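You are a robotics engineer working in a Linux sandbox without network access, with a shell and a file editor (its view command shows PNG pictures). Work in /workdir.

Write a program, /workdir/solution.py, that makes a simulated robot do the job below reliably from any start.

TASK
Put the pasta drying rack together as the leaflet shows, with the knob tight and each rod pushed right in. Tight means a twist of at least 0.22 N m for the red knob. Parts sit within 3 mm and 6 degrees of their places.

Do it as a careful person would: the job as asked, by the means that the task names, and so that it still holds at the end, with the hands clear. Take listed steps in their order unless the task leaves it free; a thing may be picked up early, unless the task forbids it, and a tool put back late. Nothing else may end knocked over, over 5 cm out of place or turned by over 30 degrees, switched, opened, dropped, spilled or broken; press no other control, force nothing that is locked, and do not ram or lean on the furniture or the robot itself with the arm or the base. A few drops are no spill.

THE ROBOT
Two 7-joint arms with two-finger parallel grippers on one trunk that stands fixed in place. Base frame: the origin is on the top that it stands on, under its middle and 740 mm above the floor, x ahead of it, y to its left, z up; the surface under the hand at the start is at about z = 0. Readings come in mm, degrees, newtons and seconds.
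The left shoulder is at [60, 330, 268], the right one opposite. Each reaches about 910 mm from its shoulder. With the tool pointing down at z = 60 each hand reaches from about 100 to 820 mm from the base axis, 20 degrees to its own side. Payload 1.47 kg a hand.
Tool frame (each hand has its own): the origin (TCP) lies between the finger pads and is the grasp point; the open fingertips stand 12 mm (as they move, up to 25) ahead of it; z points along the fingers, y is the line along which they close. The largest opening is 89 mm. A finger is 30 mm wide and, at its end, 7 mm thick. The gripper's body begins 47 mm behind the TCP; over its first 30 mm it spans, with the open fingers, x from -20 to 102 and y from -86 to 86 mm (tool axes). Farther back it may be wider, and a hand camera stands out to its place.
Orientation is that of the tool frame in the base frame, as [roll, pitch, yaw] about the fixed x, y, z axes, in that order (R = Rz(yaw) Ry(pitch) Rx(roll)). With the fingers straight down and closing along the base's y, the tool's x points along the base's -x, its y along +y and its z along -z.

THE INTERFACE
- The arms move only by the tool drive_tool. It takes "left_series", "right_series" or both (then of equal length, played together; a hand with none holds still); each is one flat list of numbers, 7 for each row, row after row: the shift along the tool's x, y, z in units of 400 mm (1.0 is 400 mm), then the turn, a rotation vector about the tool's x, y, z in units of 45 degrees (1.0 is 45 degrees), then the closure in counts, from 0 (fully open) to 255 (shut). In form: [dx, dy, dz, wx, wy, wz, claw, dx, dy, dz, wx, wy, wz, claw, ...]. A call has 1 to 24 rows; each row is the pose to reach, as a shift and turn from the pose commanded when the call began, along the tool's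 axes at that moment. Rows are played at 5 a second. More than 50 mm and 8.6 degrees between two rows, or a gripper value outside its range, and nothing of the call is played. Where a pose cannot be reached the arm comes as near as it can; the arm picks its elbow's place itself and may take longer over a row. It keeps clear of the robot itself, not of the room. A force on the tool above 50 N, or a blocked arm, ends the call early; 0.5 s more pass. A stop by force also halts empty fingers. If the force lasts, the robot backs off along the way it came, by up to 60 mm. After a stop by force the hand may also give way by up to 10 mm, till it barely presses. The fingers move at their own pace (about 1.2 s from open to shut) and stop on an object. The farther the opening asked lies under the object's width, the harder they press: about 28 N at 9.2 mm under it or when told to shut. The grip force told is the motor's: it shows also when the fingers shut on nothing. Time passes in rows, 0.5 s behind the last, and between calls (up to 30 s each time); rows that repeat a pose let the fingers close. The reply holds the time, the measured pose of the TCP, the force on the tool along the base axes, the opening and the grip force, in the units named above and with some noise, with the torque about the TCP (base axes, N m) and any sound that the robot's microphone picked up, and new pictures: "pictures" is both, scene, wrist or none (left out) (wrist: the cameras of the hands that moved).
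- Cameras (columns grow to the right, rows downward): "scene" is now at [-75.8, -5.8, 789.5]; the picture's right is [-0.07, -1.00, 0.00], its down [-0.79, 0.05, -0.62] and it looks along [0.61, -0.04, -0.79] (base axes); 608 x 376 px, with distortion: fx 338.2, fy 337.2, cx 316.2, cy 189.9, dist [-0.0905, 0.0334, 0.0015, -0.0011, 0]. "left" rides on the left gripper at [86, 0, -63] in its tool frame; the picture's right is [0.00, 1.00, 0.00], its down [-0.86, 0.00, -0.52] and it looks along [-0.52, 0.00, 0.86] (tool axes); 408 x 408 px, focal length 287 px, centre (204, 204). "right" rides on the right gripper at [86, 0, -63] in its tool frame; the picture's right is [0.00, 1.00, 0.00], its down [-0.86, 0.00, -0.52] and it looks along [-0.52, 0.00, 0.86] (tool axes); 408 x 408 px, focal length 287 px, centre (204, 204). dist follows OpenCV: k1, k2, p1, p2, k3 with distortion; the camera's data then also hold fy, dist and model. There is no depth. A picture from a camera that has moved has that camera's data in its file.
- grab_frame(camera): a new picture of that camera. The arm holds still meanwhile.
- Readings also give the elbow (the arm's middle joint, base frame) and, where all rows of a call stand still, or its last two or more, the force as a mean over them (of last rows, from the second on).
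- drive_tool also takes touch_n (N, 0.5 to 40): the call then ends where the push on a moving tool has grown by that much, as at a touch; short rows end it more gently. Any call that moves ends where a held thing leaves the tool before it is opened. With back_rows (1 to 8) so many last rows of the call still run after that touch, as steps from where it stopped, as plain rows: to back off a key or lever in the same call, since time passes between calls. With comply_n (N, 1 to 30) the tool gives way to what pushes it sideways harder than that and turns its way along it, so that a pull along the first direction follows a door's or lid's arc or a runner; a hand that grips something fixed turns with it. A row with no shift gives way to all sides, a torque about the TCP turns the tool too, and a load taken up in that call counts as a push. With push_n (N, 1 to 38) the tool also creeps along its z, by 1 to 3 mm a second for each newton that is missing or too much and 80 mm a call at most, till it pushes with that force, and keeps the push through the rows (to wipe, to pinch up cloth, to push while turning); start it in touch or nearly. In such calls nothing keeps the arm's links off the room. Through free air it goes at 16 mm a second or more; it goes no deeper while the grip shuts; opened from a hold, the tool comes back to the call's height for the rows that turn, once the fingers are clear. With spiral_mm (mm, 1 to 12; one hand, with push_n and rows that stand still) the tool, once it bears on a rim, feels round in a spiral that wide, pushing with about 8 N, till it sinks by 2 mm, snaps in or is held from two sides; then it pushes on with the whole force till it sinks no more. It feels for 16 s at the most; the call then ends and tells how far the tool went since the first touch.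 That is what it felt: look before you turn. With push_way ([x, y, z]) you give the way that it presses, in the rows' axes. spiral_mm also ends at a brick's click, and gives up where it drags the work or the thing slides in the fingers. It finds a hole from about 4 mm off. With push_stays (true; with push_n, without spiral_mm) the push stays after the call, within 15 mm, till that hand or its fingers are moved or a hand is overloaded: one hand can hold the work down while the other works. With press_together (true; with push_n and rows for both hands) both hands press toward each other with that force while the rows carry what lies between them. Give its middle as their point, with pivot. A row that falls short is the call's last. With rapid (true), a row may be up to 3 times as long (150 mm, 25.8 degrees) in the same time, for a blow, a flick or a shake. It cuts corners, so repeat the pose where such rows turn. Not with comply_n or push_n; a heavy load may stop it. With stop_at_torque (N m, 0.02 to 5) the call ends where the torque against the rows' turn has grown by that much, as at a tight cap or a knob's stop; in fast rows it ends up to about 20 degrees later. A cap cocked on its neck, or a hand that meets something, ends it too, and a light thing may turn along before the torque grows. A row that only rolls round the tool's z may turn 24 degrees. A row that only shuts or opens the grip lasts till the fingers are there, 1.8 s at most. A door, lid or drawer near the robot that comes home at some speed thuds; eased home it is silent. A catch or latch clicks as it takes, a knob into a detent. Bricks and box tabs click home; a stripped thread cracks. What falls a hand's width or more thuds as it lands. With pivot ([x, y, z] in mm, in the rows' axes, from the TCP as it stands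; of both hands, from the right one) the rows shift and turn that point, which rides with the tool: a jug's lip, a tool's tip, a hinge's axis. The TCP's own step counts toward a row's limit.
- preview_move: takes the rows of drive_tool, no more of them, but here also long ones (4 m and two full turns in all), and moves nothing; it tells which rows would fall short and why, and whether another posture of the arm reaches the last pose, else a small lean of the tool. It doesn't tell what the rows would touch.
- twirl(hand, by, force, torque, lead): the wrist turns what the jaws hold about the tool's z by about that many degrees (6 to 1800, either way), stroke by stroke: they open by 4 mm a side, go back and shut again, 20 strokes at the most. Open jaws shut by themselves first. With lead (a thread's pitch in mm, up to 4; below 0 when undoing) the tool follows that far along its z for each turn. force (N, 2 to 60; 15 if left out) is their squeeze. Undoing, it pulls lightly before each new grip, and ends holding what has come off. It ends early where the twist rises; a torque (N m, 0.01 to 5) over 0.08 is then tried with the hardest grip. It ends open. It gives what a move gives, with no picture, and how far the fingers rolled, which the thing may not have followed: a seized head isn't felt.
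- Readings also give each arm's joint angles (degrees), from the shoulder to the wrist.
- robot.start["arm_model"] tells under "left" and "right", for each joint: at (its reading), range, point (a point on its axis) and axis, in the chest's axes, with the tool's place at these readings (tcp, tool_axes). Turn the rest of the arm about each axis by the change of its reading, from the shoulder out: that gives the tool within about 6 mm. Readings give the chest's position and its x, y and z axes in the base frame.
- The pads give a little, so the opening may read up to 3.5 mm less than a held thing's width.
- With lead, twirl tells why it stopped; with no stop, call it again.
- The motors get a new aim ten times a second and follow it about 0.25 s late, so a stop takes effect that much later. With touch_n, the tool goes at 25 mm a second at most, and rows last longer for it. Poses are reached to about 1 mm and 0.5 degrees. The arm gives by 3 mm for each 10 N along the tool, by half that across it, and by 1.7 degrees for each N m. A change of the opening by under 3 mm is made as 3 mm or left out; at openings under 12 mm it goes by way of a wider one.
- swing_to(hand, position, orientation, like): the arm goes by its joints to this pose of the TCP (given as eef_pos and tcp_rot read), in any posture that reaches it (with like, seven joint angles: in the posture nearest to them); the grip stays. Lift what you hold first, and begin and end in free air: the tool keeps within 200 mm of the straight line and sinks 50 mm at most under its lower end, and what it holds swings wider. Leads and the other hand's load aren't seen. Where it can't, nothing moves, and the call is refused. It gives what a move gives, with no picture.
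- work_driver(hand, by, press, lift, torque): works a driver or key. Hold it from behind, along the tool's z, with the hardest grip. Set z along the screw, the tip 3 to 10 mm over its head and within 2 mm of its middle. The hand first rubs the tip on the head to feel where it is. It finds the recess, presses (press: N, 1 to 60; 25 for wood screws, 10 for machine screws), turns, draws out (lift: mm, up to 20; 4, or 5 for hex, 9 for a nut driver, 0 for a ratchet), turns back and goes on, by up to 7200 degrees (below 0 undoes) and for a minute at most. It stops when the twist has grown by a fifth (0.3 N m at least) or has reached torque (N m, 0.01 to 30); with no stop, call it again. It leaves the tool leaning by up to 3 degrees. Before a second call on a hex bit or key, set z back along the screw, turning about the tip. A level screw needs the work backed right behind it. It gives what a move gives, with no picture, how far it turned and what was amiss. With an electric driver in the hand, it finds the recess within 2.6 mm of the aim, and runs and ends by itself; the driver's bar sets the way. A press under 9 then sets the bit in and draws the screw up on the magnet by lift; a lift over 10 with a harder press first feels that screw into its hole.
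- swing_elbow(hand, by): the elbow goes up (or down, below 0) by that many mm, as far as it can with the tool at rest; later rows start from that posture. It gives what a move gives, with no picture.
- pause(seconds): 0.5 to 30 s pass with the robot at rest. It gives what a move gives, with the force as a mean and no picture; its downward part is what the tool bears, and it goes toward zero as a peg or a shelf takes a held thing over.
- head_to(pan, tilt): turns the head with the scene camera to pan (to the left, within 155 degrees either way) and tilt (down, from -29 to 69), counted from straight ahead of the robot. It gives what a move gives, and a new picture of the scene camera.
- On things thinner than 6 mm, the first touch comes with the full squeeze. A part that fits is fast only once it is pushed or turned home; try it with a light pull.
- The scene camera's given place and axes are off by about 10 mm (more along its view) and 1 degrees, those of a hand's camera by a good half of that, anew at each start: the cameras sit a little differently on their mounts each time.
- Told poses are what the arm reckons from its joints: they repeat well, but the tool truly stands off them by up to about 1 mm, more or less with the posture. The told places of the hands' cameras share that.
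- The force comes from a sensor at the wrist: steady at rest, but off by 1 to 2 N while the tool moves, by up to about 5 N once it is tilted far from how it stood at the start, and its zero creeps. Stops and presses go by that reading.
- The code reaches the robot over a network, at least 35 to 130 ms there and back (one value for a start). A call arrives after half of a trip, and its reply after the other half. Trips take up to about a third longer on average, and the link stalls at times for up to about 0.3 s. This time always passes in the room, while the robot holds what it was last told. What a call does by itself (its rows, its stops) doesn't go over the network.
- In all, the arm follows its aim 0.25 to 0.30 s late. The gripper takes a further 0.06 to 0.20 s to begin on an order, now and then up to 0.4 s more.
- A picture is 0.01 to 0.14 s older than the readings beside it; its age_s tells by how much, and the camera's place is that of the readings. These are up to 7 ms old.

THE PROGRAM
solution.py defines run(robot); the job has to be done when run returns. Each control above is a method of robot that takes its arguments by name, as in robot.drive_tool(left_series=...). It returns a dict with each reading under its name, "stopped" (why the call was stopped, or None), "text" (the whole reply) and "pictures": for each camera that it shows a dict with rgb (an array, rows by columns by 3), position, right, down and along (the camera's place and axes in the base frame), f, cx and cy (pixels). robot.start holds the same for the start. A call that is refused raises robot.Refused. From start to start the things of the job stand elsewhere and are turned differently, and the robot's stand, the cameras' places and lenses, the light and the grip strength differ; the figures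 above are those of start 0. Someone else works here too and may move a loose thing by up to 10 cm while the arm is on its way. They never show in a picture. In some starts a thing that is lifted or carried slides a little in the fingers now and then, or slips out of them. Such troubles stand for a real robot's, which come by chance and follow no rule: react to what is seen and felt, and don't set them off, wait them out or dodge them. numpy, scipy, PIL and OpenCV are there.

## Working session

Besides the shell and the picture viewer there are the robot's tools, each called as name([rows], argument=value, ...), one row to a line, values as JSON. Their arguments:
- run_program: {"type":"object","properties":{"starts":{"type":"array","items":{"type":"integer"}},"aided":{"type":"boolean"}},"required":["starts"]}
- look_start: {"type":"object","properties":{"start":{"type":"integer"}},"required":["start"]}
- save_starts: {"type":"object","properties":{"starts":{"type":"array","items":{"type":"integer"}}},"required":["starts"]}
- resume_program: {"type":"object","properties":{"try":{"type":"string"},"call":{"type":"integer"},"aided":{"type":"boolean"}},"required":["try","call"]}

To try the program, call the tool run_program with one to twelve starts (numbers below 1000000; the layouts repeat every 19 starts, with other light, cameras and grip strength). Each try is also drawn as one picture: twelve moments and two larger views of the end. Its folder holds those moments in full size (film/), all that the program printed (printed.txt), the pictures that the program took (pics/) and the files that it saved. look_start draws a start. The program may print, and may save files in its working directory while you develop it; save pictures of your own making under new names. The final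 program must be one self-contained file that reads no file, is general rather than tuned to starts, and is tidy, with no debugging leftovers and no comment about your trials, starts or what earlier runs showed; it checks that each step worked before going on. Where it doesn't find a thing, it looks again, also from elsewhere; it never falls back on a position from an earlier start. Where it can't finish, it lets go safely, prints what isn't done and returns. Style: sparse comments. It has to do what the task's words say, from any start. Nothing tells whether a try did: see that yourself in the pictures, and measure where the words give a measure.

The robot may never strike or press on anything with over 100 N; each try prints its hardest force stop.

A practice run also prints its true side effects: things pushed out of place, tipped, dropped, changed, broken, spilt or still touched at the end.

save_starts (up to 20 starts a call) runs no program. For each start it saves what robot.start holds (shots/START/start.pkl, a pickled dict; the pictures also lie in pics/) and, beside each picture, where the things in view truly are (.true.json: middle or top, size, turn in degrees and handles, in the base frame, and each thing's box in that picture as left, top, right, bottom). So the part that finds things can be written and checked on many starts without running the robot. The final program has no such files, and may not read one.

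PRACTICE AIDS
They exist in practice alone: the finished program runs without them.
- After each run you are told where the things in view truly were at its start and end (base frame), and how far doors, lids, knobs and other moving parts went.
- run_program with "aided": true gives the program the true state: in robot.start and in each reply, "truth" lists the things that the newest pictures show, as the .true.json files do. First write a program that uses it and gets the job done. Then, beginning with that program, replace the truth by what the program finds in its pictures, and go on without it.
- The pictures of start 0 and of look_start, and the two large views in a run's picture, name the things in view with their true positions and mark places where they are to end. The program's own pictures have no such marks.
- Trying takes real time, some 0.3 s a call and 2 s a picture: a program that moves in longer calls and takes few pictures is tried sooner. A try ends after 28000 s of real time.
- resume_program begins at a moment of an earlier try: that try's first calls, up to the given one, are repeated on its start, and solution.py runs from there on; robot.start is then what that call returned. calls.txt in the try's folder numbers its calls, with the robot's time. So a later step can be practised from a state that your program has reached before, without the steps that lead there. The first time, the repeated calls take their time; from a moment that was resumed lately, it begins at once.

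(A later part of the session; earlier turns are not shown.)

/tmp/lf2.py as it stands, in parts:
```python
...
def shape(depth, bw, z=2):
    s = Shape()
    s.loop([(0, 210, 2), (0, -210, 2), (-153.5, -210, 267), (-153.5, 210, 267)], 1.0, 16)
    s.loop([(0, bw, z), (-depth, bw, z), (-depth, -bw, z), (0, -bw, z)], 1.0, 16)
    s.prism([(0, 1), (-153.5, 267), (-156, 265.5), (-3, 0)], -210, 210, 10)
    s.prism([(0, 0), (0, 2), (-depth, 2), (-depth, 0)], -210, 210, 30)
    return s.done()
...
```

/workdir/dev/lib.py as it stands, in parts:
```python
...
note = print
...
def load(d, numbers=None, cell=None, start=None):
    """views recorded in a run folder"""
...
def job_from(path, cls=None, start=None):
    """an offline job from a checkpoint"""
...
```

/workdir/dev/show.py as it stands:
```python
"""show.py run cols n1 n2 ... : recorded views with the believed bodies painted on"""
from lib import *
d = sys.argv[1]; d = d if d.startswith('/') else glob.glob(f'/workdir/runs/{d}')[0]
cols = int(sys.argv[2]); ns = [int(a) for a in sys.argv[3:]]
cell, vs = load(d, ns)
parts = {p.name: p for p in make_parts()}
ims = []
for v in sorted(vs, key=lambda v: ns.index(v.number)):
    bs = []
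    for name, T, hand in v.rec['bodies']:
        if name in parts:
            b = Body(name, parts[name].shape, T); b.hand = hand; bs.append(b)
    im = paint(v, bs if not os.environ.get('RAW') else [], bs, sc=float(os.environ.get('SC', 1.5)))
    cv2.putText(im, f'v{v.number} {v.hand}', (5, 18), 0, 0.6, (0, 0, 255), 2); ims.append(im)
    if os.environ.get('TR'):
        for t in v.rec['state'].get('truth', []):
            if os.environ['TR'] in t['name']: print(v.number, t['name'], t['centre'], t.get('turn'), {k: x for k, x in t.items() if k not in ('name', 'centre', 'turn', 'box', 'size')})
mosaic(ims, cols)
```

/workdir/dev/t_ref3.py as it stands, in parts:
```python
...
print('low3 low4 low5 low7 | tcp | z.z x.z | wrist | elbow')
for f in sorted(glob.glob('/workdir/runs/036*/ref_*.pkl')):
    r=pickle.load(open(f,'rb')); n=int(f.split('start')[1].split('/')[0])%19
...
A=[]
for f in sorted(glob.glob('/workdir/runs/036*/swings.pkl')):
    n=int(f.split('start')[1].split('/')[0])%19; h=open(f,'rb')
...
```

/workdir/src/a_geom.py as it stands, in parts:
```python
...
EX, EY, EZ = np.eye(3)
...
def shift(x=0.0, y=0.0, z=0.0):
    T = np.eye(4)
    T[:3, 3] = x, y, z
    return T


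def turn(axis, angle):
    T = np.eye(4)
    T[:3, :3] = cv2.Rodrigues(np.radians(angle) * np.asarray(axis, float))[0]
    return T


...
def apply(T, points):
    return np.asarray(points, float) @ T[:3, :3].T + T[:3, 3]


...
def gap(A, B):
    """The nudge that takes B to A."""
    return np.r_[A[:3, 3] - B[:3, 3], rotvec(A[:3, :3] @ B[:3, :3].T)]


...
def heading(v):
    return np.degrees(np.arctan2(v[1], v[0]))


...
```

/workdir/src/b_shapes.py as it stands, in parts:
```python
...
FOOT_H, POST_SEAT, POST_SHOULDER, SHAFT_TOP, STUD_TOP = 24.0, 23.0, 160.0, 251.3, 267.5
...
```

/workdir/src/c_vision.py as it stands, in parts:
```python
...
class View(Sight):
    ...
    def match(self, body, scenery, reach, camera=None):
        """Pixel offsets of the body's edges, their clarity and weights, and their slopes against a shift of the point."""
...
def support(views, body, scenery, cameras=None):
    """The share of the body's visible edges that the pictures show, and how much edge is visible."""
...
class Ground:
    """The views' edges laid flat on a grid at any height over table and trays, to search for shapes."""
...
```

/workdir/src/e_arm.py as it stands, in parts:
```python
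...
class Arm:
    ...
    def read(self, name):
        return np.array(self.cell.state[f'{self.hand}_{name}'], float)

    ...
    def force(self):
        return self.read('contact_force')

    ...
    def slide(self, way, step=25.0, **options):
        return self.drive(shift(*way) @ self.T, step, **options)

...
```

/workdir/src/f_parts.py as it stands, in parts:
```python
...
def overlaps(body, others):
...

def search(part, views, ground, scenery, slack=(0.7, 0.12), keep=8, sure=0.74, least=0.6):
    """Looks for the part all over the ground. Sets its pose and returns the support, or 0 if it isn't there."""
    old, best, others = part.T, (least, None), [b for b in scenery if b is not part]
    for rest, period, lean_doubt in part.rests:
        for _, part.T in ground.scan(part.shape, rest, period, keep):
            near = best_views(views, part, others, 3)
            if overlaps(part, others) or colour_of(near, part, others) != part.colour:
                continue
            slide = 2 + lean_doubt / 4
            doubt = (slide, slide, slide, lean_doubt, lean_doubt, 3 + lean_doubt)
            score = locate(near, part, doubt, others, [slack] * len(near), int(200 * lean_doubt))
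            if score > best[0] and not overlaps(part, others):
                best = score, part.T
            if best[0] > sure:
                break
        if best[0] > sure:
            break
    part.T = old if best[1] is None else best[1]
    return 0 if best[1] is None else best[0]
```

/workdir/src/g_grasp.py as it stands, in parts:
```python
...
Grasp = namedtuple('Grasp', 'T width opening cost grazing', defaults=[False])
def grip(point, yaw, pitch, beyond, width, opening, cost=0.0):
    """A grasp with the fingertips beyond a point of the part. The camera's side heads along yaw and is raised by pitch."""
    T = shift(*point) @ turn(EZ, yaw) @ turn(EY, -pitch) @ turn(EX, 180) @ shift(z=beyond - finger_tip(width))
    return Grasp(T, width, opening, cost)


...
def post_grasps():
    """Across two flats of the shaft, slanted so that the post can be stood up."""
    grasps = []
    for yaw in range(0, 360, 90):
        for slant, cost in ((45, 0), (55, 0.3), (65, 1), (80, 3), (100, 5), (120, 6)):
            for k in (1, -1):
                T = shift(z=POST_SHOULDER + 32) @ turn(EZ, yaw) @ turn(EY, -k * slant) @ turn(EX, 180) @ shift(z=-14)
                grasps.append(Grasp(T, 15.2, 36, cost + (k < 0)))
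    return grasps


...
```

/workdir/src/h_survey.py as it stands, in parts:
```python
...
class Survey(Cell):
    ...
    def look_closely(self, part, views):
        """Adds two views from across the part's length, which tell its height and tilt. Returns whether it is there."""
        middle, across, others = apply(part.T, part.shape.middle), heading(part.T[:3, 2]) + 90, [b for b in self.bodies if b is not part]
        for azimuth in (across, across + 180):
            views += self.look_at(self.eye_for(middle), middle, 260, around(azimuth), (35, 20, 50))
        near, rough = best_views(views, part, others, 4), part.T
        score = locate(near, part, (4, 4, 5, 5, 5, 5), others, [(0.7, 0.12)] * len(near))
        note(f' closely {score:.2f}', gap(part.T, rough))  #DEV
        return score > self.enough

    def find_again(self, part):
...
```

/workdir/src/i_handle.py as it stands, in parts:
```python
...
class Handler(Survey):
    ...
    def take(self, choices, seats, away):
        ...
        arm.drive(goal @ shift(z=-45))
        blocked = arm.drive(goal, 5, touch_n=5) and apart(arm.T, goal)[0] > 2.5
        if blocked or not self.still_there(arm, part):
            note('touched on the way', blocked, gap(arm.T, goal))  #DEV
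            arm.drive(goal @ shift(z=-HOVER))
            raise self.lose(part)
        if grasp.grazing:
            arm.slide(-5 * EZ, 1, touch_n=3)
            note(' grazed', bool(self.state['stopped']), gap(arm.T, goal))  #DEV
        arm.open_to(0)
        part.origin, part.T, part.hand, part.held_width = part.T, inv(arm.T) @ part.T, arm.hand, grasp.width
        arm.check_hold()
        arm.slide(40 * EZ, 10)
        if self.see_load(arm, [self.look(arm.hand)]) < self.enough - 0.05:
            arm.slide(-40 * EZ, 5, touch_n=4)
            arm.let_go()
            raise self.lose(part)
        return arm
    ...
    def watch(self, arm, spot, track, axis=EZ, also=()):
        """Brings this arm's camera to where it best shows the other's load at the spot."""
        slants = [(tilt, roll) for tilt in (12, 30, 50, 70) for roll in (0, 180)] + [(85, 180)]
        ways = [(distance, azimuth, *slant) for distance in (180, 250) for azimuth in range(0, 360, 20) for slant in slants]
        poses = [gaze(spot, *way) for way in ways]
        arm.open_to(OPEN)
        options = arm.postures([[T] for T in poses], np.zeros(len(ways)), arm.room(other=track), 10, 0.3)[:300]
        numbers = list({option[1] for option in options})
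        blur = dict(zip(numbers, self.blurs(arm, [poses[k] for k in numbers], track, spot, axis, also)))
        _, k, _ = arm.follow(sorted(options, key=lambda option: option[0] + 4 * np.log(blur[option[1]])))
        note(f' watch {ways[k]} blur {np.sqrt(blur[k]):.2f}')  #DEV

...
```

```bash
cd /workdir/dev; export OMP_NUM_THREADS=1; sed -i "s#runs/036\*/ref#runs/037*/ref#; s#runs/036\*/swings#runs/037*/swings#; s/^print(A\[np.argsort.*//" t_ref3.py; python3 t_ref3.py;  python3 t_ref.py '037_*' | head -11; grep -B26 "does not go in" ../runs/037_start40/notes.txt | grep -v "notc\|width" | cut -c1-150; SC=1.1 python3 show.py 037_start43 3 141 142 143
```

```text
low3 low4 low5 low7 | tcp | z.z x.z | wrist | elbow
38/ref_01 r [ 411.  350.  225.   97.  473.   28.  340.  -42.   91.  312. -169.  382.   59. -329.  566.]
39/ref_01 l [252. 129.  87. 134. 497. 117. 240.  44.  90. 503. 370. 190. 288. 283. 454.]
39/ref_02 l [251. 129.  87. 134. 497. 117. 240.  44.  90. 502. 370. 189. 288. 276. 452.]
41/ref_01 r [ 430.  383.  347.  217.  474.   28.  340.  -42.   91.  357. -196.  391.   87. -339.  564.]
42/ref_01 l [287. 163. 127. 174. 432.  88. 280.  44.  90. 518. 326. 226. 272. 340. 477.]
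42/ref_02 l [287. 164. 127. 174. 432.  88. 280.  44.  90. 519. 325. 227. 272. 305. 476.]
42/ref_03 l [303. 177. 127. 174. 405.  99. 280.  44.  90. 417. 353. 233. 217. 336. 521.]
42/ref_04 l [233. 112.  87. 134. 515.  33. 240.  44.  90. 593. 272. 180. 324. 307. 403.]
42/ref_05 l [233. 112.  87. 134. 515.  33. 240.  44.  90. 593. 272. 180. 322. 288. 403.]
42/ref_06 l [258. 132.  87. 134. 488.  43. 240.  44.  90. 496. 297. 191. 280. 311. 467.]
42/ref_07 l [221. 107.  87. 134. 515.  33. 240.  44.  90. 589. 273. 177. 310. 216. 383.]
42/ref_08 l [233. 112.  87. 134. 515.  33. 240.  44.  90. 593. 272. 180. 324. 307. 403.]
42/ref_09 l [182.  79.  86. 134. 538.  15. 240.  44.  90. 673. 219. 158. 354. 290. 288.]
42/ref_10 l [252. 128.  87. 134. 488.  43. 240.  44.  90. 492. 297. 189. 272. 241. 457.]
42/ref_11 l [285. 161. 127. 172. 432.  88. 280.  44.  90. 517. 325. 225. 272. 361. 474.]
43/ref_01 l [240. 123.  87.  85. 505. 100. 240.  44.  90. 505. 352. 186. 286. 226. 431.]
44/ref_01 l [238. 116.  70. 118. 493. 118. 224.  44.  90. 501. 371. 174. 295. 279. 443.]
44/ref_02 l [251. 129.  86. 134. 494. 117. 240.  44.  90. 500. 371. 189. 287. 274. 452.]
44/ref_03 l [255. 130.  86. 134. 494. 117. 240.  44.  90. 501. 371. 190. 286. 305. 460.]
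44/ref_04 l [333. 237. 176.  51. 372.  68.  84. -85.  36. 286. 236. 261. 114. 305. 559.]
46/ref_01 l [499. 522. 455. 406. 574.  96. 575.  -6. -55. 387. 258. 648.  73. 389. 560.]
46/ref_02 l [500. 507. 428. 374. 559.  90. 562. -13. -63. 372. 249. 642.  43. 345. 565.]
46/ref_03 l [436. 400. 352. 260. 366. -52. 320. -47. -16. 345. 192. 400.  62. 317. 566.]
1499
[[ 206.   91.   72.   40.  145. -570.   72. -100. -100.  102. -576.  130. -202. -436.  349.]
 [ 250.  129.   87.   46.  292. -434.   79. -100. -100.  164. -408.  195. -114. -371.  417.]
 [ 322.  227.  182.   58.  338. -330.  103. -100.  -71.  231. -339.  307.  -79. -344.  464.]
 [ 437.  381.  310.  199.  467.   24.  278.  -96.   -0.  397.   51.  483.  102.  230.  549.]
 [ 506.  525.  448.  326.  633.  420.  415.  -42.   74.  581.  407.  645.  262.  400.  565.]
 [ 516.  569.  476.  343.  694.  420.  480.   35.   98.  618.  418.  715.  301.  485.  566.]
 [ 526.  658.  588.  487.  803.  487.  689.   44.   99.  679.  436.  885.  344.  574.  566.]]
stray sink other own wrist trunk slack turn dist
38/ref_01 r [ 74.   0. 148. 334. 133. 132.  37.  94. 306.] [ 22.  15.   6. 115. -19.  72. -55.] [ 31. -10.   1. 144. -30. -21.  23.]
39/ref_01 l [ 66.   0.  51. 215.  64. 138.  25. 103. 355.] [  -3.  -23.   -9.  111.   -4.   92. -101.] [  17.   42.  -25.  115.  100.  134. -150.]
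39/ref_02 l [ 67.   0.  50. 212.  61. 138.  26. 104. 355.] [  -3.  -23.   -9.  111.   -4.   92. -101.] [  19.   43.  -28.  115.  101.  135. -149.]
41/ref_01 r [105.   2. 180. 336. 128. 169.  42. 107. 244.] [ 26.   2.   3. 112. -20.  82. -56.] [ 57.  -7. -31. 139. -58. -25.  40.]
42/ref_01 l [ 16.   0.  41. 232.  86. 176.  31. 146. 106.] [  5.  -0.  11. 127.  52.  89.   2.] [  -4.   35.    5.  113.   78.  125. -144.]
42/ref_02 l [ 21.   0.  40. 214.  71. 176.  30. 147. 106.] [  5.  -0.  11. 127.  52.  89.   2.] [   9.   36.  -10.  113.   83.  132. -145.]
42/ref_03 l [ 11.   0.  51. 212.  87. 176.  20. 157.  90.] [  5.  -0.  11. 127.  52.  89.   2.] [  -1.   22.   -2.  136.   89.  120. -155.]
42/ref_04 l [ 31.   0.  53. 243.  95. 201.  21.  55.  63.] [   7.    9.   -1.  144.  110.   93. -154.] [   5.   53.    2.   89.   88.  124. -137.]
42/ref_05 l [ 34.   0.  53. 234.  87. 201.  21.  55.  63.] [   7.    9.   -1.  144.  110.   93. -154.] [  10.   53.   -5.   89.   92.  128. -137.]
42/ref_06 l [ 12.   0.  72. 258.  97. 201.  21.  29.  38.] [   7.    9.   -1.  144.  110.   93. -154.] [   5.   38.   -1.  117.   97.  116. -152.]
[446 v143]  watch (180, 120, 12, 180) blur 0.25
[451 v145]  team [ 0.42 -0.3  -0.85] aide [-0.14  0.7  -0.71] -79
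[454 v146]  hold None 33.5 [ 0.2  0.3 -0.9]
[461 v150]   dab at -3.1 [-0.1   0.11 -0.46] [ 0.4 -0.6 -1.2] [1.3 0.9 0.1]
[465 v150]   dab at -1.8 [ 0.29 -0.32  1.76] [ 0.1 -1.  -0.7] [0.8 1.  0.1]
[469 v150]   dab at -1.8 [ 1.36 -1.42 -0.86] [ 0.1 -0.9 -0.5] [0.6 0.3 0.1]
[481 v156]   dab at -3.2 [-0.06  0.07 -0.28] [ 0.5 -0.3 -0.7] [1.4 0.7 0.2]
[487 v156]   dab at -2.2 [ 0.31 -0.35  1.08] [ 0.1 -0.1 -0.8] [0.9 0.9 0.1]
[491 v156]   dab at -2.0 [-1.14  1.21  0.45] [ 0.  -0.9 -0.7] [1.2 0.6 0.3]
[501 v160]   dab at 0.6 [ 0.31 -0.32  0.01] [-0.5 -0.8 -0.5] [ 0.4  0.7 -0.3]
[506 v160]   dab at -1.4 [-0.65  0.69 -0.67] [ 0.3 -0.8 -0.5] [ 1.8  1.7 -0.2]
[513 v160]   dab at -0.7 [-0.29  0.24  1.78] [ 0.1 -0.4 -0.6] [ 0.7  0.1 -0.1]
[515 v160] MISHAP Failed('a rod does not go in') | None | insert < fit_rod < build
```

View /tmp/s.png

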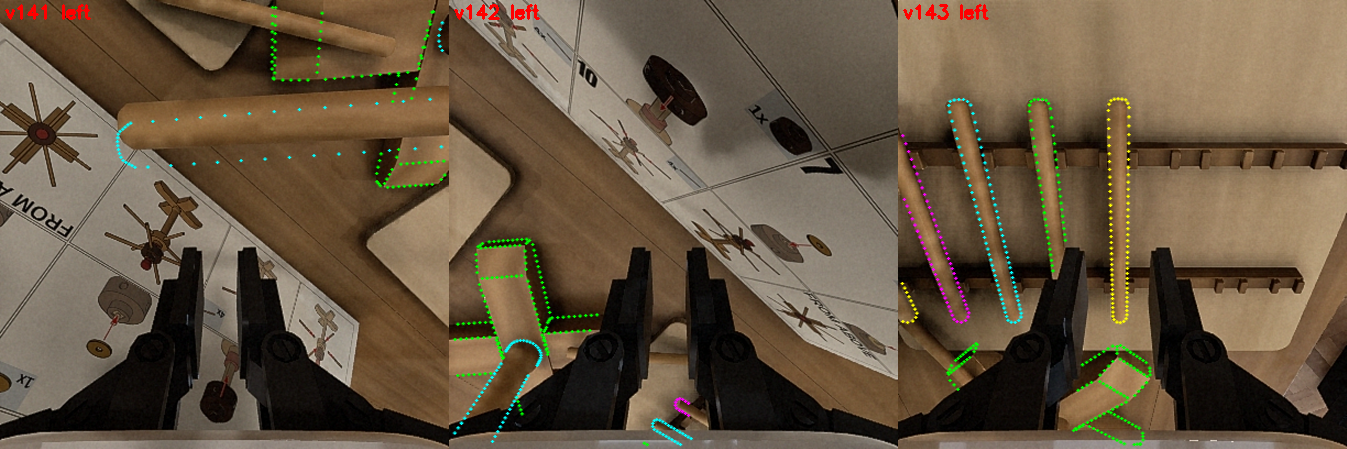

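```bash
cd /workdir; python3 - <<'E'
p='src/i_handle.py'; s=open(p).read()
s=s.replace("for roll in (0, 180)] + [(85, 180)]","for roll in (0, 180)] + [(85, 0)]")
s=s.replace("""            note(' grazed', bool(self.state['stopped']), gap(arm.T, goal))  #DEV
""","""            note(' grazed', bool(self.state['stopped']), gap(arm.T, goal), arm.force)  #DEV
            if arm.force[2] > 10:
                arm.slide(2.5 * EZ)
""")
open(p,'w').write(s)

p='src/f_parts.py'; s=open(p).read()
s=s.replace("""def search(part,""","""def runs_on(views, part, scenery):
    \"\"\"Whether the edges go on past the part's ends, as those of a tray or the leaflet do.\"\"\"
    T, shown = part.T, []
    for k in (-1, 1, 0):
        part.T = T @ shift(z=k * part.shape.radius)
        share, visible = support(views, part, scenery)
        shown.append(np.array([share, share * visible]))
    note('      runs on', np.array(shown[:2]) / shown[2]) if os.environ.get('RO') else 0  #DEV
    return any((beyond > 0.72 * shown[2]).all() for beyond in shown[:2])


def search(part,""")
s=s.replace("""            if score > best[0] and not overlaps(part, others):""","""            if score > best[0] and not overlaps(part, others) and not runs_on(near, part, others):""")
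open(p,'w').write(s)

p='src/h_survey.py'; s=open(p).read()
s=s.replace("""        return score > self.enough
""","""        if part.name == 'post' or part in self.rods:
            part.T = part.T @ turn(EZ, heading(-part.T[2, :3]))
        return score > self.enough + 0.08 and not runs_on(near, part, others)
""")
open(p,'w').write(s)

p='src/g_grasp.py'; s=open(p).read()
s=s.replace("""    grasps = []
    for yaw in range(0, 360, 90):
        for slant, cost in ((45, 0), (55, 0.3), (65, 1), (80, 3), (100, 5), (120, 6)):
            for k in (1, -1):
                T = shift(z=POST_SHOULDER + 32) @ turn(EZ, yaw) @ turn(EY, -k * slant) @ turn(EX, 180) @ shift(z=-14)
                grasps.append(Grasp(T, 15.2, 36, cost + (k < 0)))
    return grasps
""","""    grasps = []
    for height, beyond, opening, toll in ((32, 11, 36, 0), (32, 4, 30, 2), (60, 4, 30, 3)):
        for slant, cost in ((45, 0), (55, 0.3), (65, 1), (80, 3), (100, 5), (120, 6)):
            grasps += [grip((0, 0, POST_SHOULDER + height), yaw, k * slant, beyond, 15.2, opening, cost + toll + (k < 0))
                       for yaw in range(0, 360, 90) for k in (1, -1)]
    return grasps
""")
open(p,'w').write(s)
E
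cd dev; cat > t_find.py <<'E'
"""t_find.py run : replays the first search after each loss, against the truth"""
from lib import *
import lib, re
lib.note=print if os.environ.get('RO') else lambda *a:None
N={'post':'rack post','collar':'red collar','washer':'brass washer','knob':'red knob'}
for d in sorted(glob.glob('/workdir/runs/'+sys.argv[1])):
    cp=None
    for l in open(d+'/notes.txt'):
        m=re.match(r'\[(\d+) v(\d+)\] MISHAP',l)
        if m: cp=m[1]
        m=re.match(r'\[\d+ v(\d+)\] find (.*) at \[(.*?)\] (\d\.\d\d)',l)
        if not m or not cp or sys.argv[2] not in m[2]: continue
        n,name,spot=int(m[1]),m[2],np.array(m[3].split(),float)
        job=job_from(f'{d}/cp_m{cp}.pkl'); cp=None; part=job.parts[name]
        _,vs=load(d,(n-2,n-1),job)
        for nm,T,h in vs[-1].rec['bodies']:
            if nm in job.parts: job.parts[nm].T=T
        t0=time.process_time()
        s=search(part,vs,Ground(vs,[spot-260,spot+260],2,[b for b in job.bodies if b.seat is None],job.trays),job.bodies)
        p=apply(part.T,part.shape.middle); tr=[t for v in vs for t in v.rec['state']['truth'] if t['name']==('drying rod' if 'rod' in name else N.get(name,name))]
        e=min((p-t['centre'] for t in tr),key=np.linalg.norm) if tr else None
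        print(d[-2:],n,name,m[4],f'{s:.2f}',*([p.round(),'err',e.round()] if s else []),f'{time.process_time()-t0:.0f}s',flush=True)
E
export OMP_NUM_THREADS=1; python3 t_find.py '037_start[34][8-90-3]' rod > /tmp/a & python3 t_find.py '037_start4[4-6]' rod > /tmp/b; wait; cat /tmp/a /tmp/b
```

```text
38 220 rod 8 0.72 0.73 [604.  28.   5.] err [ 0.  0. -0.] 6s
39 163 rod 4 0.77 0.77 [ 330. -119.   29.] err [-100.  -81. -142.] 6s
39 170 rod 4 0.70 0.70 [560. -64.  16.] err [-3. -2.  5.] 6s
39 198 rod 5 0.78 0.78 [445. 176.  15.] err [0. 0. 0.] 2s
40 195 rod 4 0.77 0.77 [716.  24.   6.] err [-1. -1.  1.] 2s
42 127 rod 3 0.83 0.83 [ 376. -152.   18.] err [-0. -0. -0.] 1s
42 183 rod 6 0.82 0.75 [622. -75.  12.] err [2. 1. 7.] 1s
43 141 rod 3 0.84 0.77 [404. 113.  33.] err [1. 2. 9.] 6s
43 157 rod 4 0.75 0.75 [403. 110.  26.] err [-0. -1.  2.] 8s
43 187 rod 5 0.81 0.81 [692.  15.   5.] err [-0.  1.  0.] 2s
43 225 rod 7 0.79 0.74 [415.  22.  23.] err [ 0. -0.  0.] 8s
43 247 rod 8 0.81 0.81 [303. 259.   4.] err [-0. -0. -1.] 4s
44 156 rod 3 0.77 0.77 [555. 324.  27.] err [-1.  0.  0.] 1s
44 216 rod 6 0.78 0.78 [478. -83.  15.] err [ 0. -1.  0.] 1sTraceback (most recent call last):
  File "/workdir/dev/t_find.py", line 20, in <module>
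    p=apply(part.T,part.shape.middle); tr=[t for v in vs for t in v.rec['state']['truth'] if t['name']==('drying rod' if 'rod' in name else N.get(name,name))]
  File "/workdir/src/a_geom.py", line 49, in apply
    return np.asarray(points, float) @ T[:3, :3].T + T[:3, 3]
                                       ~^^^^^^^^
TypeError: 'NoneType' object is not subscriptable
```

```bash
cd /workdir; ls; wc -l src/*.py; grep -n "DEV" src/*.py | cut -c1-170 | head -80
```

```text
bak
dev
pics
runs
shots
solution.py
src
start0
    90 src/a_geom.py
   282 src/b_shapes.py
   365 src/c_vision.py
    85 src/d_chain.py
   358 src/e_arm.py
   109 src/f_parts.py
    79 src/g_grasp.py
   195 src/h_survey.py
   291 src/i_handle.py
   342 src/j_build.py
    10 src/z_run.py
  2206 total
src/f_parts.py:87:    note('      runs on', np.array(shown[:2]) / shown[2]) if os.environ.get('RO') else 0  #DEV
src/h_survey.py:53:            note('leaflet', round(score, 2), self.leaflet.T[:3, 3])  #DEV
src/h_survey.py:63:        note(f'leaflet close {score:.2f}', gap(self.leaflet.T, rough))  #DEV
src/h_survey.py:93:        note('calibration', [round(support([view], foot, self.bodies).share, 2) for view in close])  #DEV
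src/h_survey.py:121:        note('slots', [round(score, 2) for score, _ in slots])  #DEV
src/h_survey.py:133:                note(part.name, round(score, 2))  #DEV
src/h_survey.py:176:        note(f' closely {score:.2f}', gap(part.T, rough))  #DEV
src/h_survey.py:192:            note(f'find {part.name} at', spot, f'{score:.2f}', *([part.T[:3, 3], part.T[:3, 2]] if score else []))  #DEV
src/i_handle.py:59:        note(f'take {part.name}: {arm.hand} cost {way.cost:.1f} w{grasp.width} tilt {180 - lean(arm.T):.0f} seen {score:.2f}', gap(part.T, way.lying)) 
src/i_handle.py:66:            note('touched on the way', blocked, gap(arm.T, goal))  #DEV
src/i_handle.py:71:            note(' grazed', bool(self.state['stopped']), gap(arm.T, goal), arm.force)  #DEV
src/i_handle.py:88:        note(f' between the fingers {score:.2f}', gap(part.T, planned))  #DEV
src/i_handle.py:98:        note(f' width {arm.width} in hand {found[0][0]:.2f} {found[1][0]:.2f}', gap(part.T, before))  #DEV
src/i_handle.py:115:        note(' put down', gap(part.at(self.tools), place))  #DEV
src/i_handle.py:143:        note(f' watch {ways[k]} blur {np.sqrt(blur[k]):.2f}')  #DEV
src/i_handle.py:154:        before = {b: b.T for b in doubts}  #DEV
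src/i_handle.py:166:        note(f'   {"/".join(f"{r[0]:.2f}" for r in results)}/{visible.sum():.0f}:', ' '.join(f'{b.name[:4]} {found[b].share:.2f}' for b in doubts), *[
src/i_handle.py:199:            note(f'  dab at {reached:.1f}', np.cross(out, np.cross(aim, out)), arm.force, gap(arm.other.T, steady)[:3])  #DEV
src/i_handle.py:231:        note(' team', arm.other.T[:3, 2], 'aide', arm.T[:3, 2], f'{heading(arm.T[:3, 0]):.0f}')  #DEV
src/i_handle.py:237:        note(' hold', stopped, arm.width, arm.force)  #DEV
src/i_handle.py:273:            note(f'{part.name} on the rack {best[0]:.2f}', *([] if best[1] is None else [gap(best[1], base.T @ seat)]))  #DEV
src/j_build.py:50:        note('site', min(best, key=lambda b: b[0])[1][:2, 3], heading(min(best, key=lambda b: b[0])[1][:3, 0]), min(b[0] for b in best))  #DEV
src/j_build.py:60:        note(f' foot {score:.2f}', foot.T[:3, 3])  #DEV
src/j_build.py:86:                note(' down', bool(self.state['stopped']), gap(part.at(self.tools), lifted(0)), arm.force)  #DEV
src/j_build.py:113:        note(' off', gap(inv(base.T @ step.seat) @ part.T, np.eye(4)))  #DEV
src/j_build.py:140:            note(' twirl', stopped, self.state.get('fingers rolled'), f'{(arm.T - tools()[k])[2, 3]:.1f}', arm.width, arm.force)  #DEV
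src/j_build.py:147:        note(' knob', gap(knob.place, knob.seat))  #DEV
src/j_build.py:158:            note(f' {name} {score:.2f}', gap(self.parts[name].place, self.parts[name].seat))  #DEV
src/j_build.py:202:                felt = proud()  #DEV
src/j_build.py:204:                note(f' in {bool(stopped)} felt {felt:.1f}', apply(inv(drawn(0)) @ rod.at(self.tools), (0, 0, -ROD_HALF)) + ROD_HALF * EZ, arm.force)  
src/j_build.py:220:        note(' drooped', bool(self.state['stopped']), arm.force)  #DEV
src/j_build.py:224:        note(f' rod {score:.2f}')  #DEV
src/j_build.py:235:        note(' sits', gap(inv(bore) @ rod.place, np.eye(4)))  #DEV
src/j_build.py:269:        note(f' pressed {bool(stopped)} span {span:.1f}', [a.force for a in arms])  #DEV
src/j_build.py:287:        note(' final', np.array([self.pressing(rod)[1] for rod in self.filled.values()]))  #DEV
src/j_build.py:312:            begin(self, name)  #DEV
src/j_build.py:320:                mishap_note(self)  #DEV
src/z_run.py:3:    job = dev_job(job)  #DEV
```

```bash
cd /workdir; cat src/f_parts.py
```

```text
# ---------------------------------------------------------------- finding the parts

class Part(Body):
    """A part of the rack. Its rests are the ways it may lie: (pose on the floor, period of yaw, doubt in its lean).

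    It looks the same when turned by one of its twins, or turned over by one of its flips.
    Its aim is the base and seat that it is meant for, and how far out of that seat it can stick."""

    def __init__(self, name, shape, colour, rests, twins, grasps, flips=()):
        super().__init__(name, shape)
        self.colour, self.rests, self.twins, self.grasps = colour, rests, twins, grasps
        self.flips = [np.eye(4), *flips]
        self.play = self.origin = self.held_width = self.aim = None


def resting(shape, R=np.eye(4), period=360, lean_doubt=1.0, lift=0.0):
    skin = apply(R, shape.skin)
    return shift(*-apply(R, shape.middle)[:2], lift - skin[:, 2].min()) @ R, period, lean_doubt


def spins(n):
    return [turn(EZ, 360 * k / n) for k in range(n)]


def make_parts():
    side, parts = turn(EY, 90), []
    for name in ('notched foot', 'arched foot'):
        s = foot_shape(name == 'notched foot')
        rests = [resting(s, period=180, lean_doubt=lean_doubt, lift=lift) for lean_doubt, lift in ((1, 0), (4, 4), (8, 16))]
        parts.append(Part(name, s, 'pale', rests, spins(2), foot_grasps()))
    s = post_shape()
    rests = [resting(s, side, lift=9), resting(s, side, lean_doubt=3), resting(s, side, lean_doubt=8, lift=14)]
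    parts.append(Part('post', s, 'pale', rests, spins(4), post_grasps()))
    for name, first_bore in FIRST_BORE.items():
        s = hub_shape(first_bore)
        rests = [resting(s, period=90, lean_doubt=10), resting(s, side, lean_doubt=8), resting(s, turn(EY, 180), 90, 10)]
        parts.append(Part(name, s, name[:4], rests, spins(4), hub_grasps()))
    s = collar_shape()
    rests = [resting(s, period=90, lean_doubt=3), resting(s, turn(EY, 30), lean_doubt=10),
             resting(s, turn(EY, 30) @ turn(EZ, 45), lean_doubt=10), resting(s, side, 180, 20)]
    parts.append(Part('collar', s, 'red', rests, spins(4), collar_grasps(), [shift(z=COLLAR_H) @ turn(EX, 180)]))
    s = washer_shape()
    rests = [resting(s, period=1, lift=8), resting(s, period=1, lean_doubt=8)]
    parts.append(Part('washer', s, 'pale', rests, spins(12), washer_grasps()))
    s = knob_shape()
    rests = [resting(s, period=1, lean_doubt=2), resting(s, turn(EY, 70), lean_doubt=12), resting(s, turn(EY, 180), 1, 15)]
    parts.append(Part('knob', s, 'red', rests, spins(12), knob_grasps()))
    s = rod_shape()
    rests = [resting(s, side, 180, lean_doubt, lift) for lean_doubt, lift in ((1, 12), (3, 0), (7, 8), (8, 22))]
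    parts += [Part(f'rod {k + 1}', s, 'pale', rests, spins(12), rod_grasps(), [turn(EX, 180)]) for k in range(8)]
    return parts


def colour_of(views, body, scenery):
    tints = [tint for tint in (view.tint(body, scenery) for view in views) if tint is not None]
    if not tints:
        return None
    red, yellow, light = np.median(tints, 0)
    return 'red' if red - yellow > 0.2 else 'dark' if light < -0.34 and red - yellow > -0.1 else 'pale'


def best_views(views, body, scenery, n):
    """The views that show most of the body, and largest."""
    middle = apply(body.T, body.shape.middle)
    worth = [view.edges(body, scenery)[2].sum() / np.linalg.norm(view.camera[:3, 3] - middle) for view in views]
    return [views[k] for k in np.argsort(worth)[::-1][:n] if worth[k] > 0.3 * max(worth)]


def overlaps(body, others):
    points = apply(body.T, body.shape.middle + 0.6 * (body.shape.skin[::7] - body.shape.middle))
    for other in others:
        if other is not body and not other.hand:
            local = apply(inv(other.T), points)
            inside = sum((local @ faces[:, :3].T - faces[:, 3]).max(1) < 0 for faces in other.shape.solids)
            if (inside > 0).mean() > 0.3:
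                return True
    return False


def runs_on(views, part, scenery):
    """Whether the edges go on past the part's ends, as those of a tray or the leaflet do."""
    T, shown = part.T, []
    for k in (-1, 1, 0):
        part.T = T @ shift(z=k * part.shape.radius)
        share, visible = support(views, part, scenery)
        shown.append(np.array([share, share * visible]))
    note('      runs on', np.array(shown[:2]) / shown[2]) if os.environ.get('RO') else 0  #DEV
    return any((beyond > 0.72 * shown[2]).all() for beyond in shown[:2])


def search(part, views, ground, scenery, slack=(0.7, 0.12), keep=8, sure=0.74, least=0.6):
    """Looks for the part all over the ground. Sets its pose and returns the support, or 0 if it isn't there."""
    old, best, others = part.T, (least, None), [b for b in scenery if b is not part]
    for rest, period, lean_doubt in part.rests:
        for _, part.T in ground.scan(part.shape, rest, period, keep):
            near = best_views(views, part, others, 3)
            if overlaps(part, others) or colour_of(near, part, others) != part.colour:
                continue
            slide = 2 + lean_doubt / 4
            doubt = (slide, slide, slide, lean_doubt, lean_doubt, 3 + lean_doubt)
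            score = locate(near, part, doubt, others, [slack] * len(near), int(200 * lean_doubt))
            if score > best[0] and not overlaps(part, others) and not runs_on(near, part, others):
                best = score, part.T
            if best[0] > sure:
                break
        if best[0] > sure:
            break
    part.T = old if best[1] is None else best[1]
    return 0 if best[1] is None else best[0]
```

```bash
cd /workdir; cat src/h_survey.py
```

```text
# ---------------------------------------------------------------- the survey

def around(azimuth):
    return [azimuth + d for d in (0, 20, -20, 45, -45)]


class Survey(Cell):
    """Finds the things on the table and calibrates the hands' cameras on them."""

    def __init__(self, robot):
        super().__init__(robot)
        self.parts = {part.name: part for part in make_parts()}
        self.rods = [part for part in self.parts.values() if part.name.startswith('rod')]
        self.leaflet, self.trays = Body('leaflet', leaflet_shape()), []

    @property
    def area(self):
        """Corners of the table's stretch in front of the leaflet."""
        return apply(self.leaflet.T, [(x, y, 0) for x in (-30, 490) for y in (-640, 640)])

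    @property
    def ahead(self):
        return heading(self.leaflet.T[:3, 0])

    @property
    def enough(self):
        """The share of a part's edges that has to show; less after a mishap, in case the light is poor."""
        return max(0.52 - 0.02 * self.dither, 0.42)

    def add(self, body):
        if body not in self.bodies:
            self.bodies.append(body)

    def look_at(self, arm, target, distance, azimuths, tilts):
        """A picture of the target from the first azimuth and tilt, or as near to them as the arm gets."""
        ways = [(a, t) for a in azimuths for t in tilts]
        costs = [abs(wrap(a - azimuths[0])) / 40 + abs(t - tilts[0]) / 15 for a, t in ways]
        options = arm.postures([[gaze(target, distance, a, t)] for a, t in ways], costs, arm.room(other=[]), 20)
        try:
            arm.make_room(options)
            arm.follow(options)
        except Failed:
            return []
        return [self.look(arm.hand)]

    def find_leaflet(self):
        for pan, tilt in ((0, 57), (0, 66), (-25, 57), (25, 57)):
            view = self.view(self.call('head_to', pan=pan, tilt=tilt)['pictures']['scene'])
            found = []
            for _, self.leaflet.T in Ground([view], [(-100, -500), (800, 500)], 8).scan(self.leaflet.shape, np.eye(4), 360, 4):
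                found.append((locate([view], self.leaflet, (12, 12, 1, 0.1, 0.1, 2), [], [(8, 1)], 600), self.leaflet.T))
            score, self.leaflet.T = max(found, key=lambda f: f[0])
            note('leaflet', round(score, 2), self.leaflet.T[:3, 3])  #DEV
            if score > 0.6:
                return self.add(self.leaflet)
        raise Failed('the leaflet was not found')

    def measure_leaflet(self):
        """The upper arms pass close over the leaflet's stand, so a hand's camera tells where exactly it is."""
        middle, rough = apply(self.leaflet.T, (-77, 0, 134)), self.leaflet.T
        views = self.look_at(self.arms['left'], middle, 400, around(self.ahead + 180), (35, 20, 50))
        score = locate(views, self.leaflet, (12, 12, 0.5, 0.1, 0.1, 1.2), [], tries=3000)
        note(f'leaflet close {score:.2f}', gap(self.leaflet.T, rough))  #DEV
        if score < 0.5:
            self.leaflet.T = rough

    def overview(self, arm, across, from_behind):
        target = apply(self.leaflet.T, (260 if from_behind else 210, across, 0))
        tilts = (8, 20, -5, -20) if from_behind else (15, 30, 45)
        return self.look_at(arm, target, 400, around(self.ahead + 180 * from_behind), tilts)

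    def calibrate(self, views):
        """Takes pictures of the notched foot from several sides and corrects the cameras' mounts by them."""
        foot, close = self.parts['notched foot'], []
        for view in views[::-1]:
            if search(foot, [view], Ground([view], self.area, 3, [self.leaflet]), [self.leaflet], (6, 0.5), 3):
                break
        else:
            return None
        self.add(foot)
        for arm in self.arms.values():
            for distance, azimuth, tilts in ((300, 0, (30, 45)), (220, 90, (45, 30, 55)), (270, 180, (30, 15, 45, 0))):
                close += self.look_at(arm, foot.T[:3, 3], distance, around(self.ahead - arm.chain.side * azimuth), tilts)
        rough, starts = foot.T, []
        for view in close:
            foot.T = rough
            locate([view], foot, (7, 7, 5, 0.5, 0.5, 1), self.bodies, tries=2000)
            starts.append(rough @ inv(foot.T) @ view.camera)
        foot.T, mounts = rough, dict(self.mounts)
        flat = {foot: upright(*rough[:2, 3], 0, heading(rough[:3, 0]))}
        fit(close, {foot: (8, 8, 0.7, 0.1, 0.1, 3)}, self.bodies, [(0.4, 0.08)] * len(close), (3, 2, 2, 2), flat, mounts, starts)
        good = [view.hand for view in close if support([view], foot, self.bodies).share > 0.45]
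        note('calibration', [round(support([view], foot, self.bodies).share, 2) for view in close])  #DEV
        if len(good) < len(close) or min(good.count(hand) for hand in HANDS) < 2:
            return None
        self.mounts = mounts
        for view in views:
            view.camera = view.tools[view.hand] @ mounts[view.hand]
        return close

    def find_trays(self, views):
        found = []
        for _, T in Ground(views, self.area, 6, [self.leaflet]).scan(tray_shape(), np.eye(4), 180, 5):
            tray = Body('tray', tray_shape(), T)
            found.append((locate(views, tray, (5, 5, 0.5, 0.1, 0.1, 1.5), [self.leaflet], tries=400), tray))
        self.trays = [tray for score, tray in sorted(found, key=lambda f: -f[0])[:2] if score > 0.65]
        self.bodies += self.trays

    def find_row(self, views):
        """Finds the rods' rails, then a rod in each of their slots."""
        row = Body('row', row_shape())
        row.T = Ground(views, self.area, 4, [self.leaflet]).scan(row.shape, np.eye(4), 180, 1)[0][1]
        if locate(views, row, (4, 4, 0.5, 0.1, 0.1, 1), [], tries=400) < 0.4:
            return
        slots = []
        for y in np.r_[ROD_ROW[0] - 38, ROD_ROW, ROD_ROW[-1] + 38]:
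            rod = Body('rod', self.rods[0].shape, row.T @ shift(0, y, 27) @ turn(EY, 90))
            near = best_views(views, rod, self.bodies, 3)
            slots.append((locate(near, rod, (3, 3, 0.5, 0.3, 0.3, 0.7), self.bodies, tries=300), rod.T))
        first = int(np.argmax([sum(score for score, _ in slots[k:k + 8]) for k in range(3)]))
        note('slots', [round(score, 2) for score, _ in slots])  #DEV
        self.add(Body('rails', props_shape((-42, 42), 4.5, 145, 29), row.T @ shift(y=38 * (first - 1))))
        for rod, (score, T) in zip(self.rods, slots[first:]):
            if score > 0.45:
                rod.T = T
                self.add(rod)

    def find_parts(self, views):
        grounds = {cell: Ground(views, self.area, cell, [self.leaflet], self.trays) for cell in (2, 3)}
        for part in self.parts.values():
            if part not in self.bodies and part not in self.rods:
                score = search(part, views, grounds[3 if part.shape.radius > 100 else 2], self.bodies)
                note(part.name, round(score, 2))  #DEV
                if score:
                    self.add(part)

    def add_props(self):
        """The cradle and the pedestal stay behind on the tray when their parts are taken."""
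        post, washer = self.parts['post'], self.parts['washer']
        if post in self.bodies and post.T[2, 3] > 31:
            self.add(Body('cradle', props_shape((50, 133), 6, 21, 38), upright(*post.T[:2, 3], 0, heading(post.T[:3, 2]))))
        if washer in self.bodies and washer.T[2, 3] > 15:
            self.add(Body('pedestal', props_shape((0,), 6, 6, 18), upright(*washer.T[:2, 3], 0)))

    def survey(self):
        self.bodies = []
        self.find_leaflet()
        views = [view for across in (300, 0) for arm in self.arms.values() for view in self.overview(arm, arm.chain.side * across, False)]
        for _ in range(3):
            close = self.calibrate(views)
            if close:
                break
            views += [view for arm in self.arms.values() for view in self.overview(arm, 0, False)]
        else:
            raise Failed('the cameras could not be calibrated on the notched foot')
        views += close + [view for arm in self.arms.values() for view in self.overview(arm, arm.chain.side * 300, True)]
        self.find_trays(views)
        self.find_row(views)
        self.find_parts(views)
        doubts = {body: (2, 2, 1.5, 1, 1, 1.5) for body in self.bodies if body in self.parts.values() and body not in self.rods}
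        doubts.update({tray: (2, 2, 0.5, 0.05, 0.05, 0.5) for tray in self.trays})
        fit(views, doubts, self.bodies, [(0.4, 0.08)] * len(views), (2, 2), mounts=self.mounts)
        self.add_props()
        self.measure_leaflet()

    def eye_for(self, spot):
        return min(self.arms.values(), key=lambda a: np.linalg.norm(a.chain.shoulder - spot) + 500 * (a.load is not None))

    def look_closely(self, part, views):
        """Adds two views from across the part's length, which tell its height and tilt. Returns whether it is there."""
        middle, across, others = apply(part.T, part.shape.middle), heading(part.T[:3, 2]) + 90, [b for b in self.bodies if b is not part]
        for azimuth in (across, across + 180):
            views += self.look_at(self.eye_for(middle), middle, 260, around(azimuth), (35, 20, 50))
        near, rough = best_views(views, part, others, 4), part.T
        score = locate(near, part, (4, 4, 5, 5, 5, 5), others, [(0.7, 0.12)] * len(near))
        note(f' closely {score:.2f}', gap(part.T, rough))  #DEV
        if part.name == 'post' or part in self.rods:
            part.T = part.T @ turn(EZ, heading(-part.T[2, :3]))
        return score > self.enough + 0.08 and not runs_on(near, part, others)

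    def find_again(self, part):
        """Looks for a part round its last known place, then all over the table."""
        spots = [] if part.T is None else [apply(part.T, part.shape.middle) * [1, 1, 0]]
        spots += [apply(self.leaflet.T, (x, y, 0)) for x in (310, 110) for y in (-150, 150, -420, 420)]
        loose, views = [body for body in self.bodies if body.seat is None], []
        for spot in spots:
            arm = self.eye_for(spot)
            outward = heading(spot - arm.chain.shoulder)
            views += self.look_at(arm, spot, 330, around(outward), (20, 35, 50))
            views += self.look_at(arm, spot, 330, around(outward + 180), (15, 0, -15, -30))
            score = search(part, views, Ground(views, [spot - 260, spot + 260], 2, loose, self.trays), self.bodies)
            note(f'find {part.name} at', spot, f'{score:.2f}', *([part.T[:3, 3], part.T[:3, 2]] if score else []))  #DEV
            if score and self.look_closely(part, views):
                return self.add(part)
        raise Failed(f'the {part.name} was not found')
```

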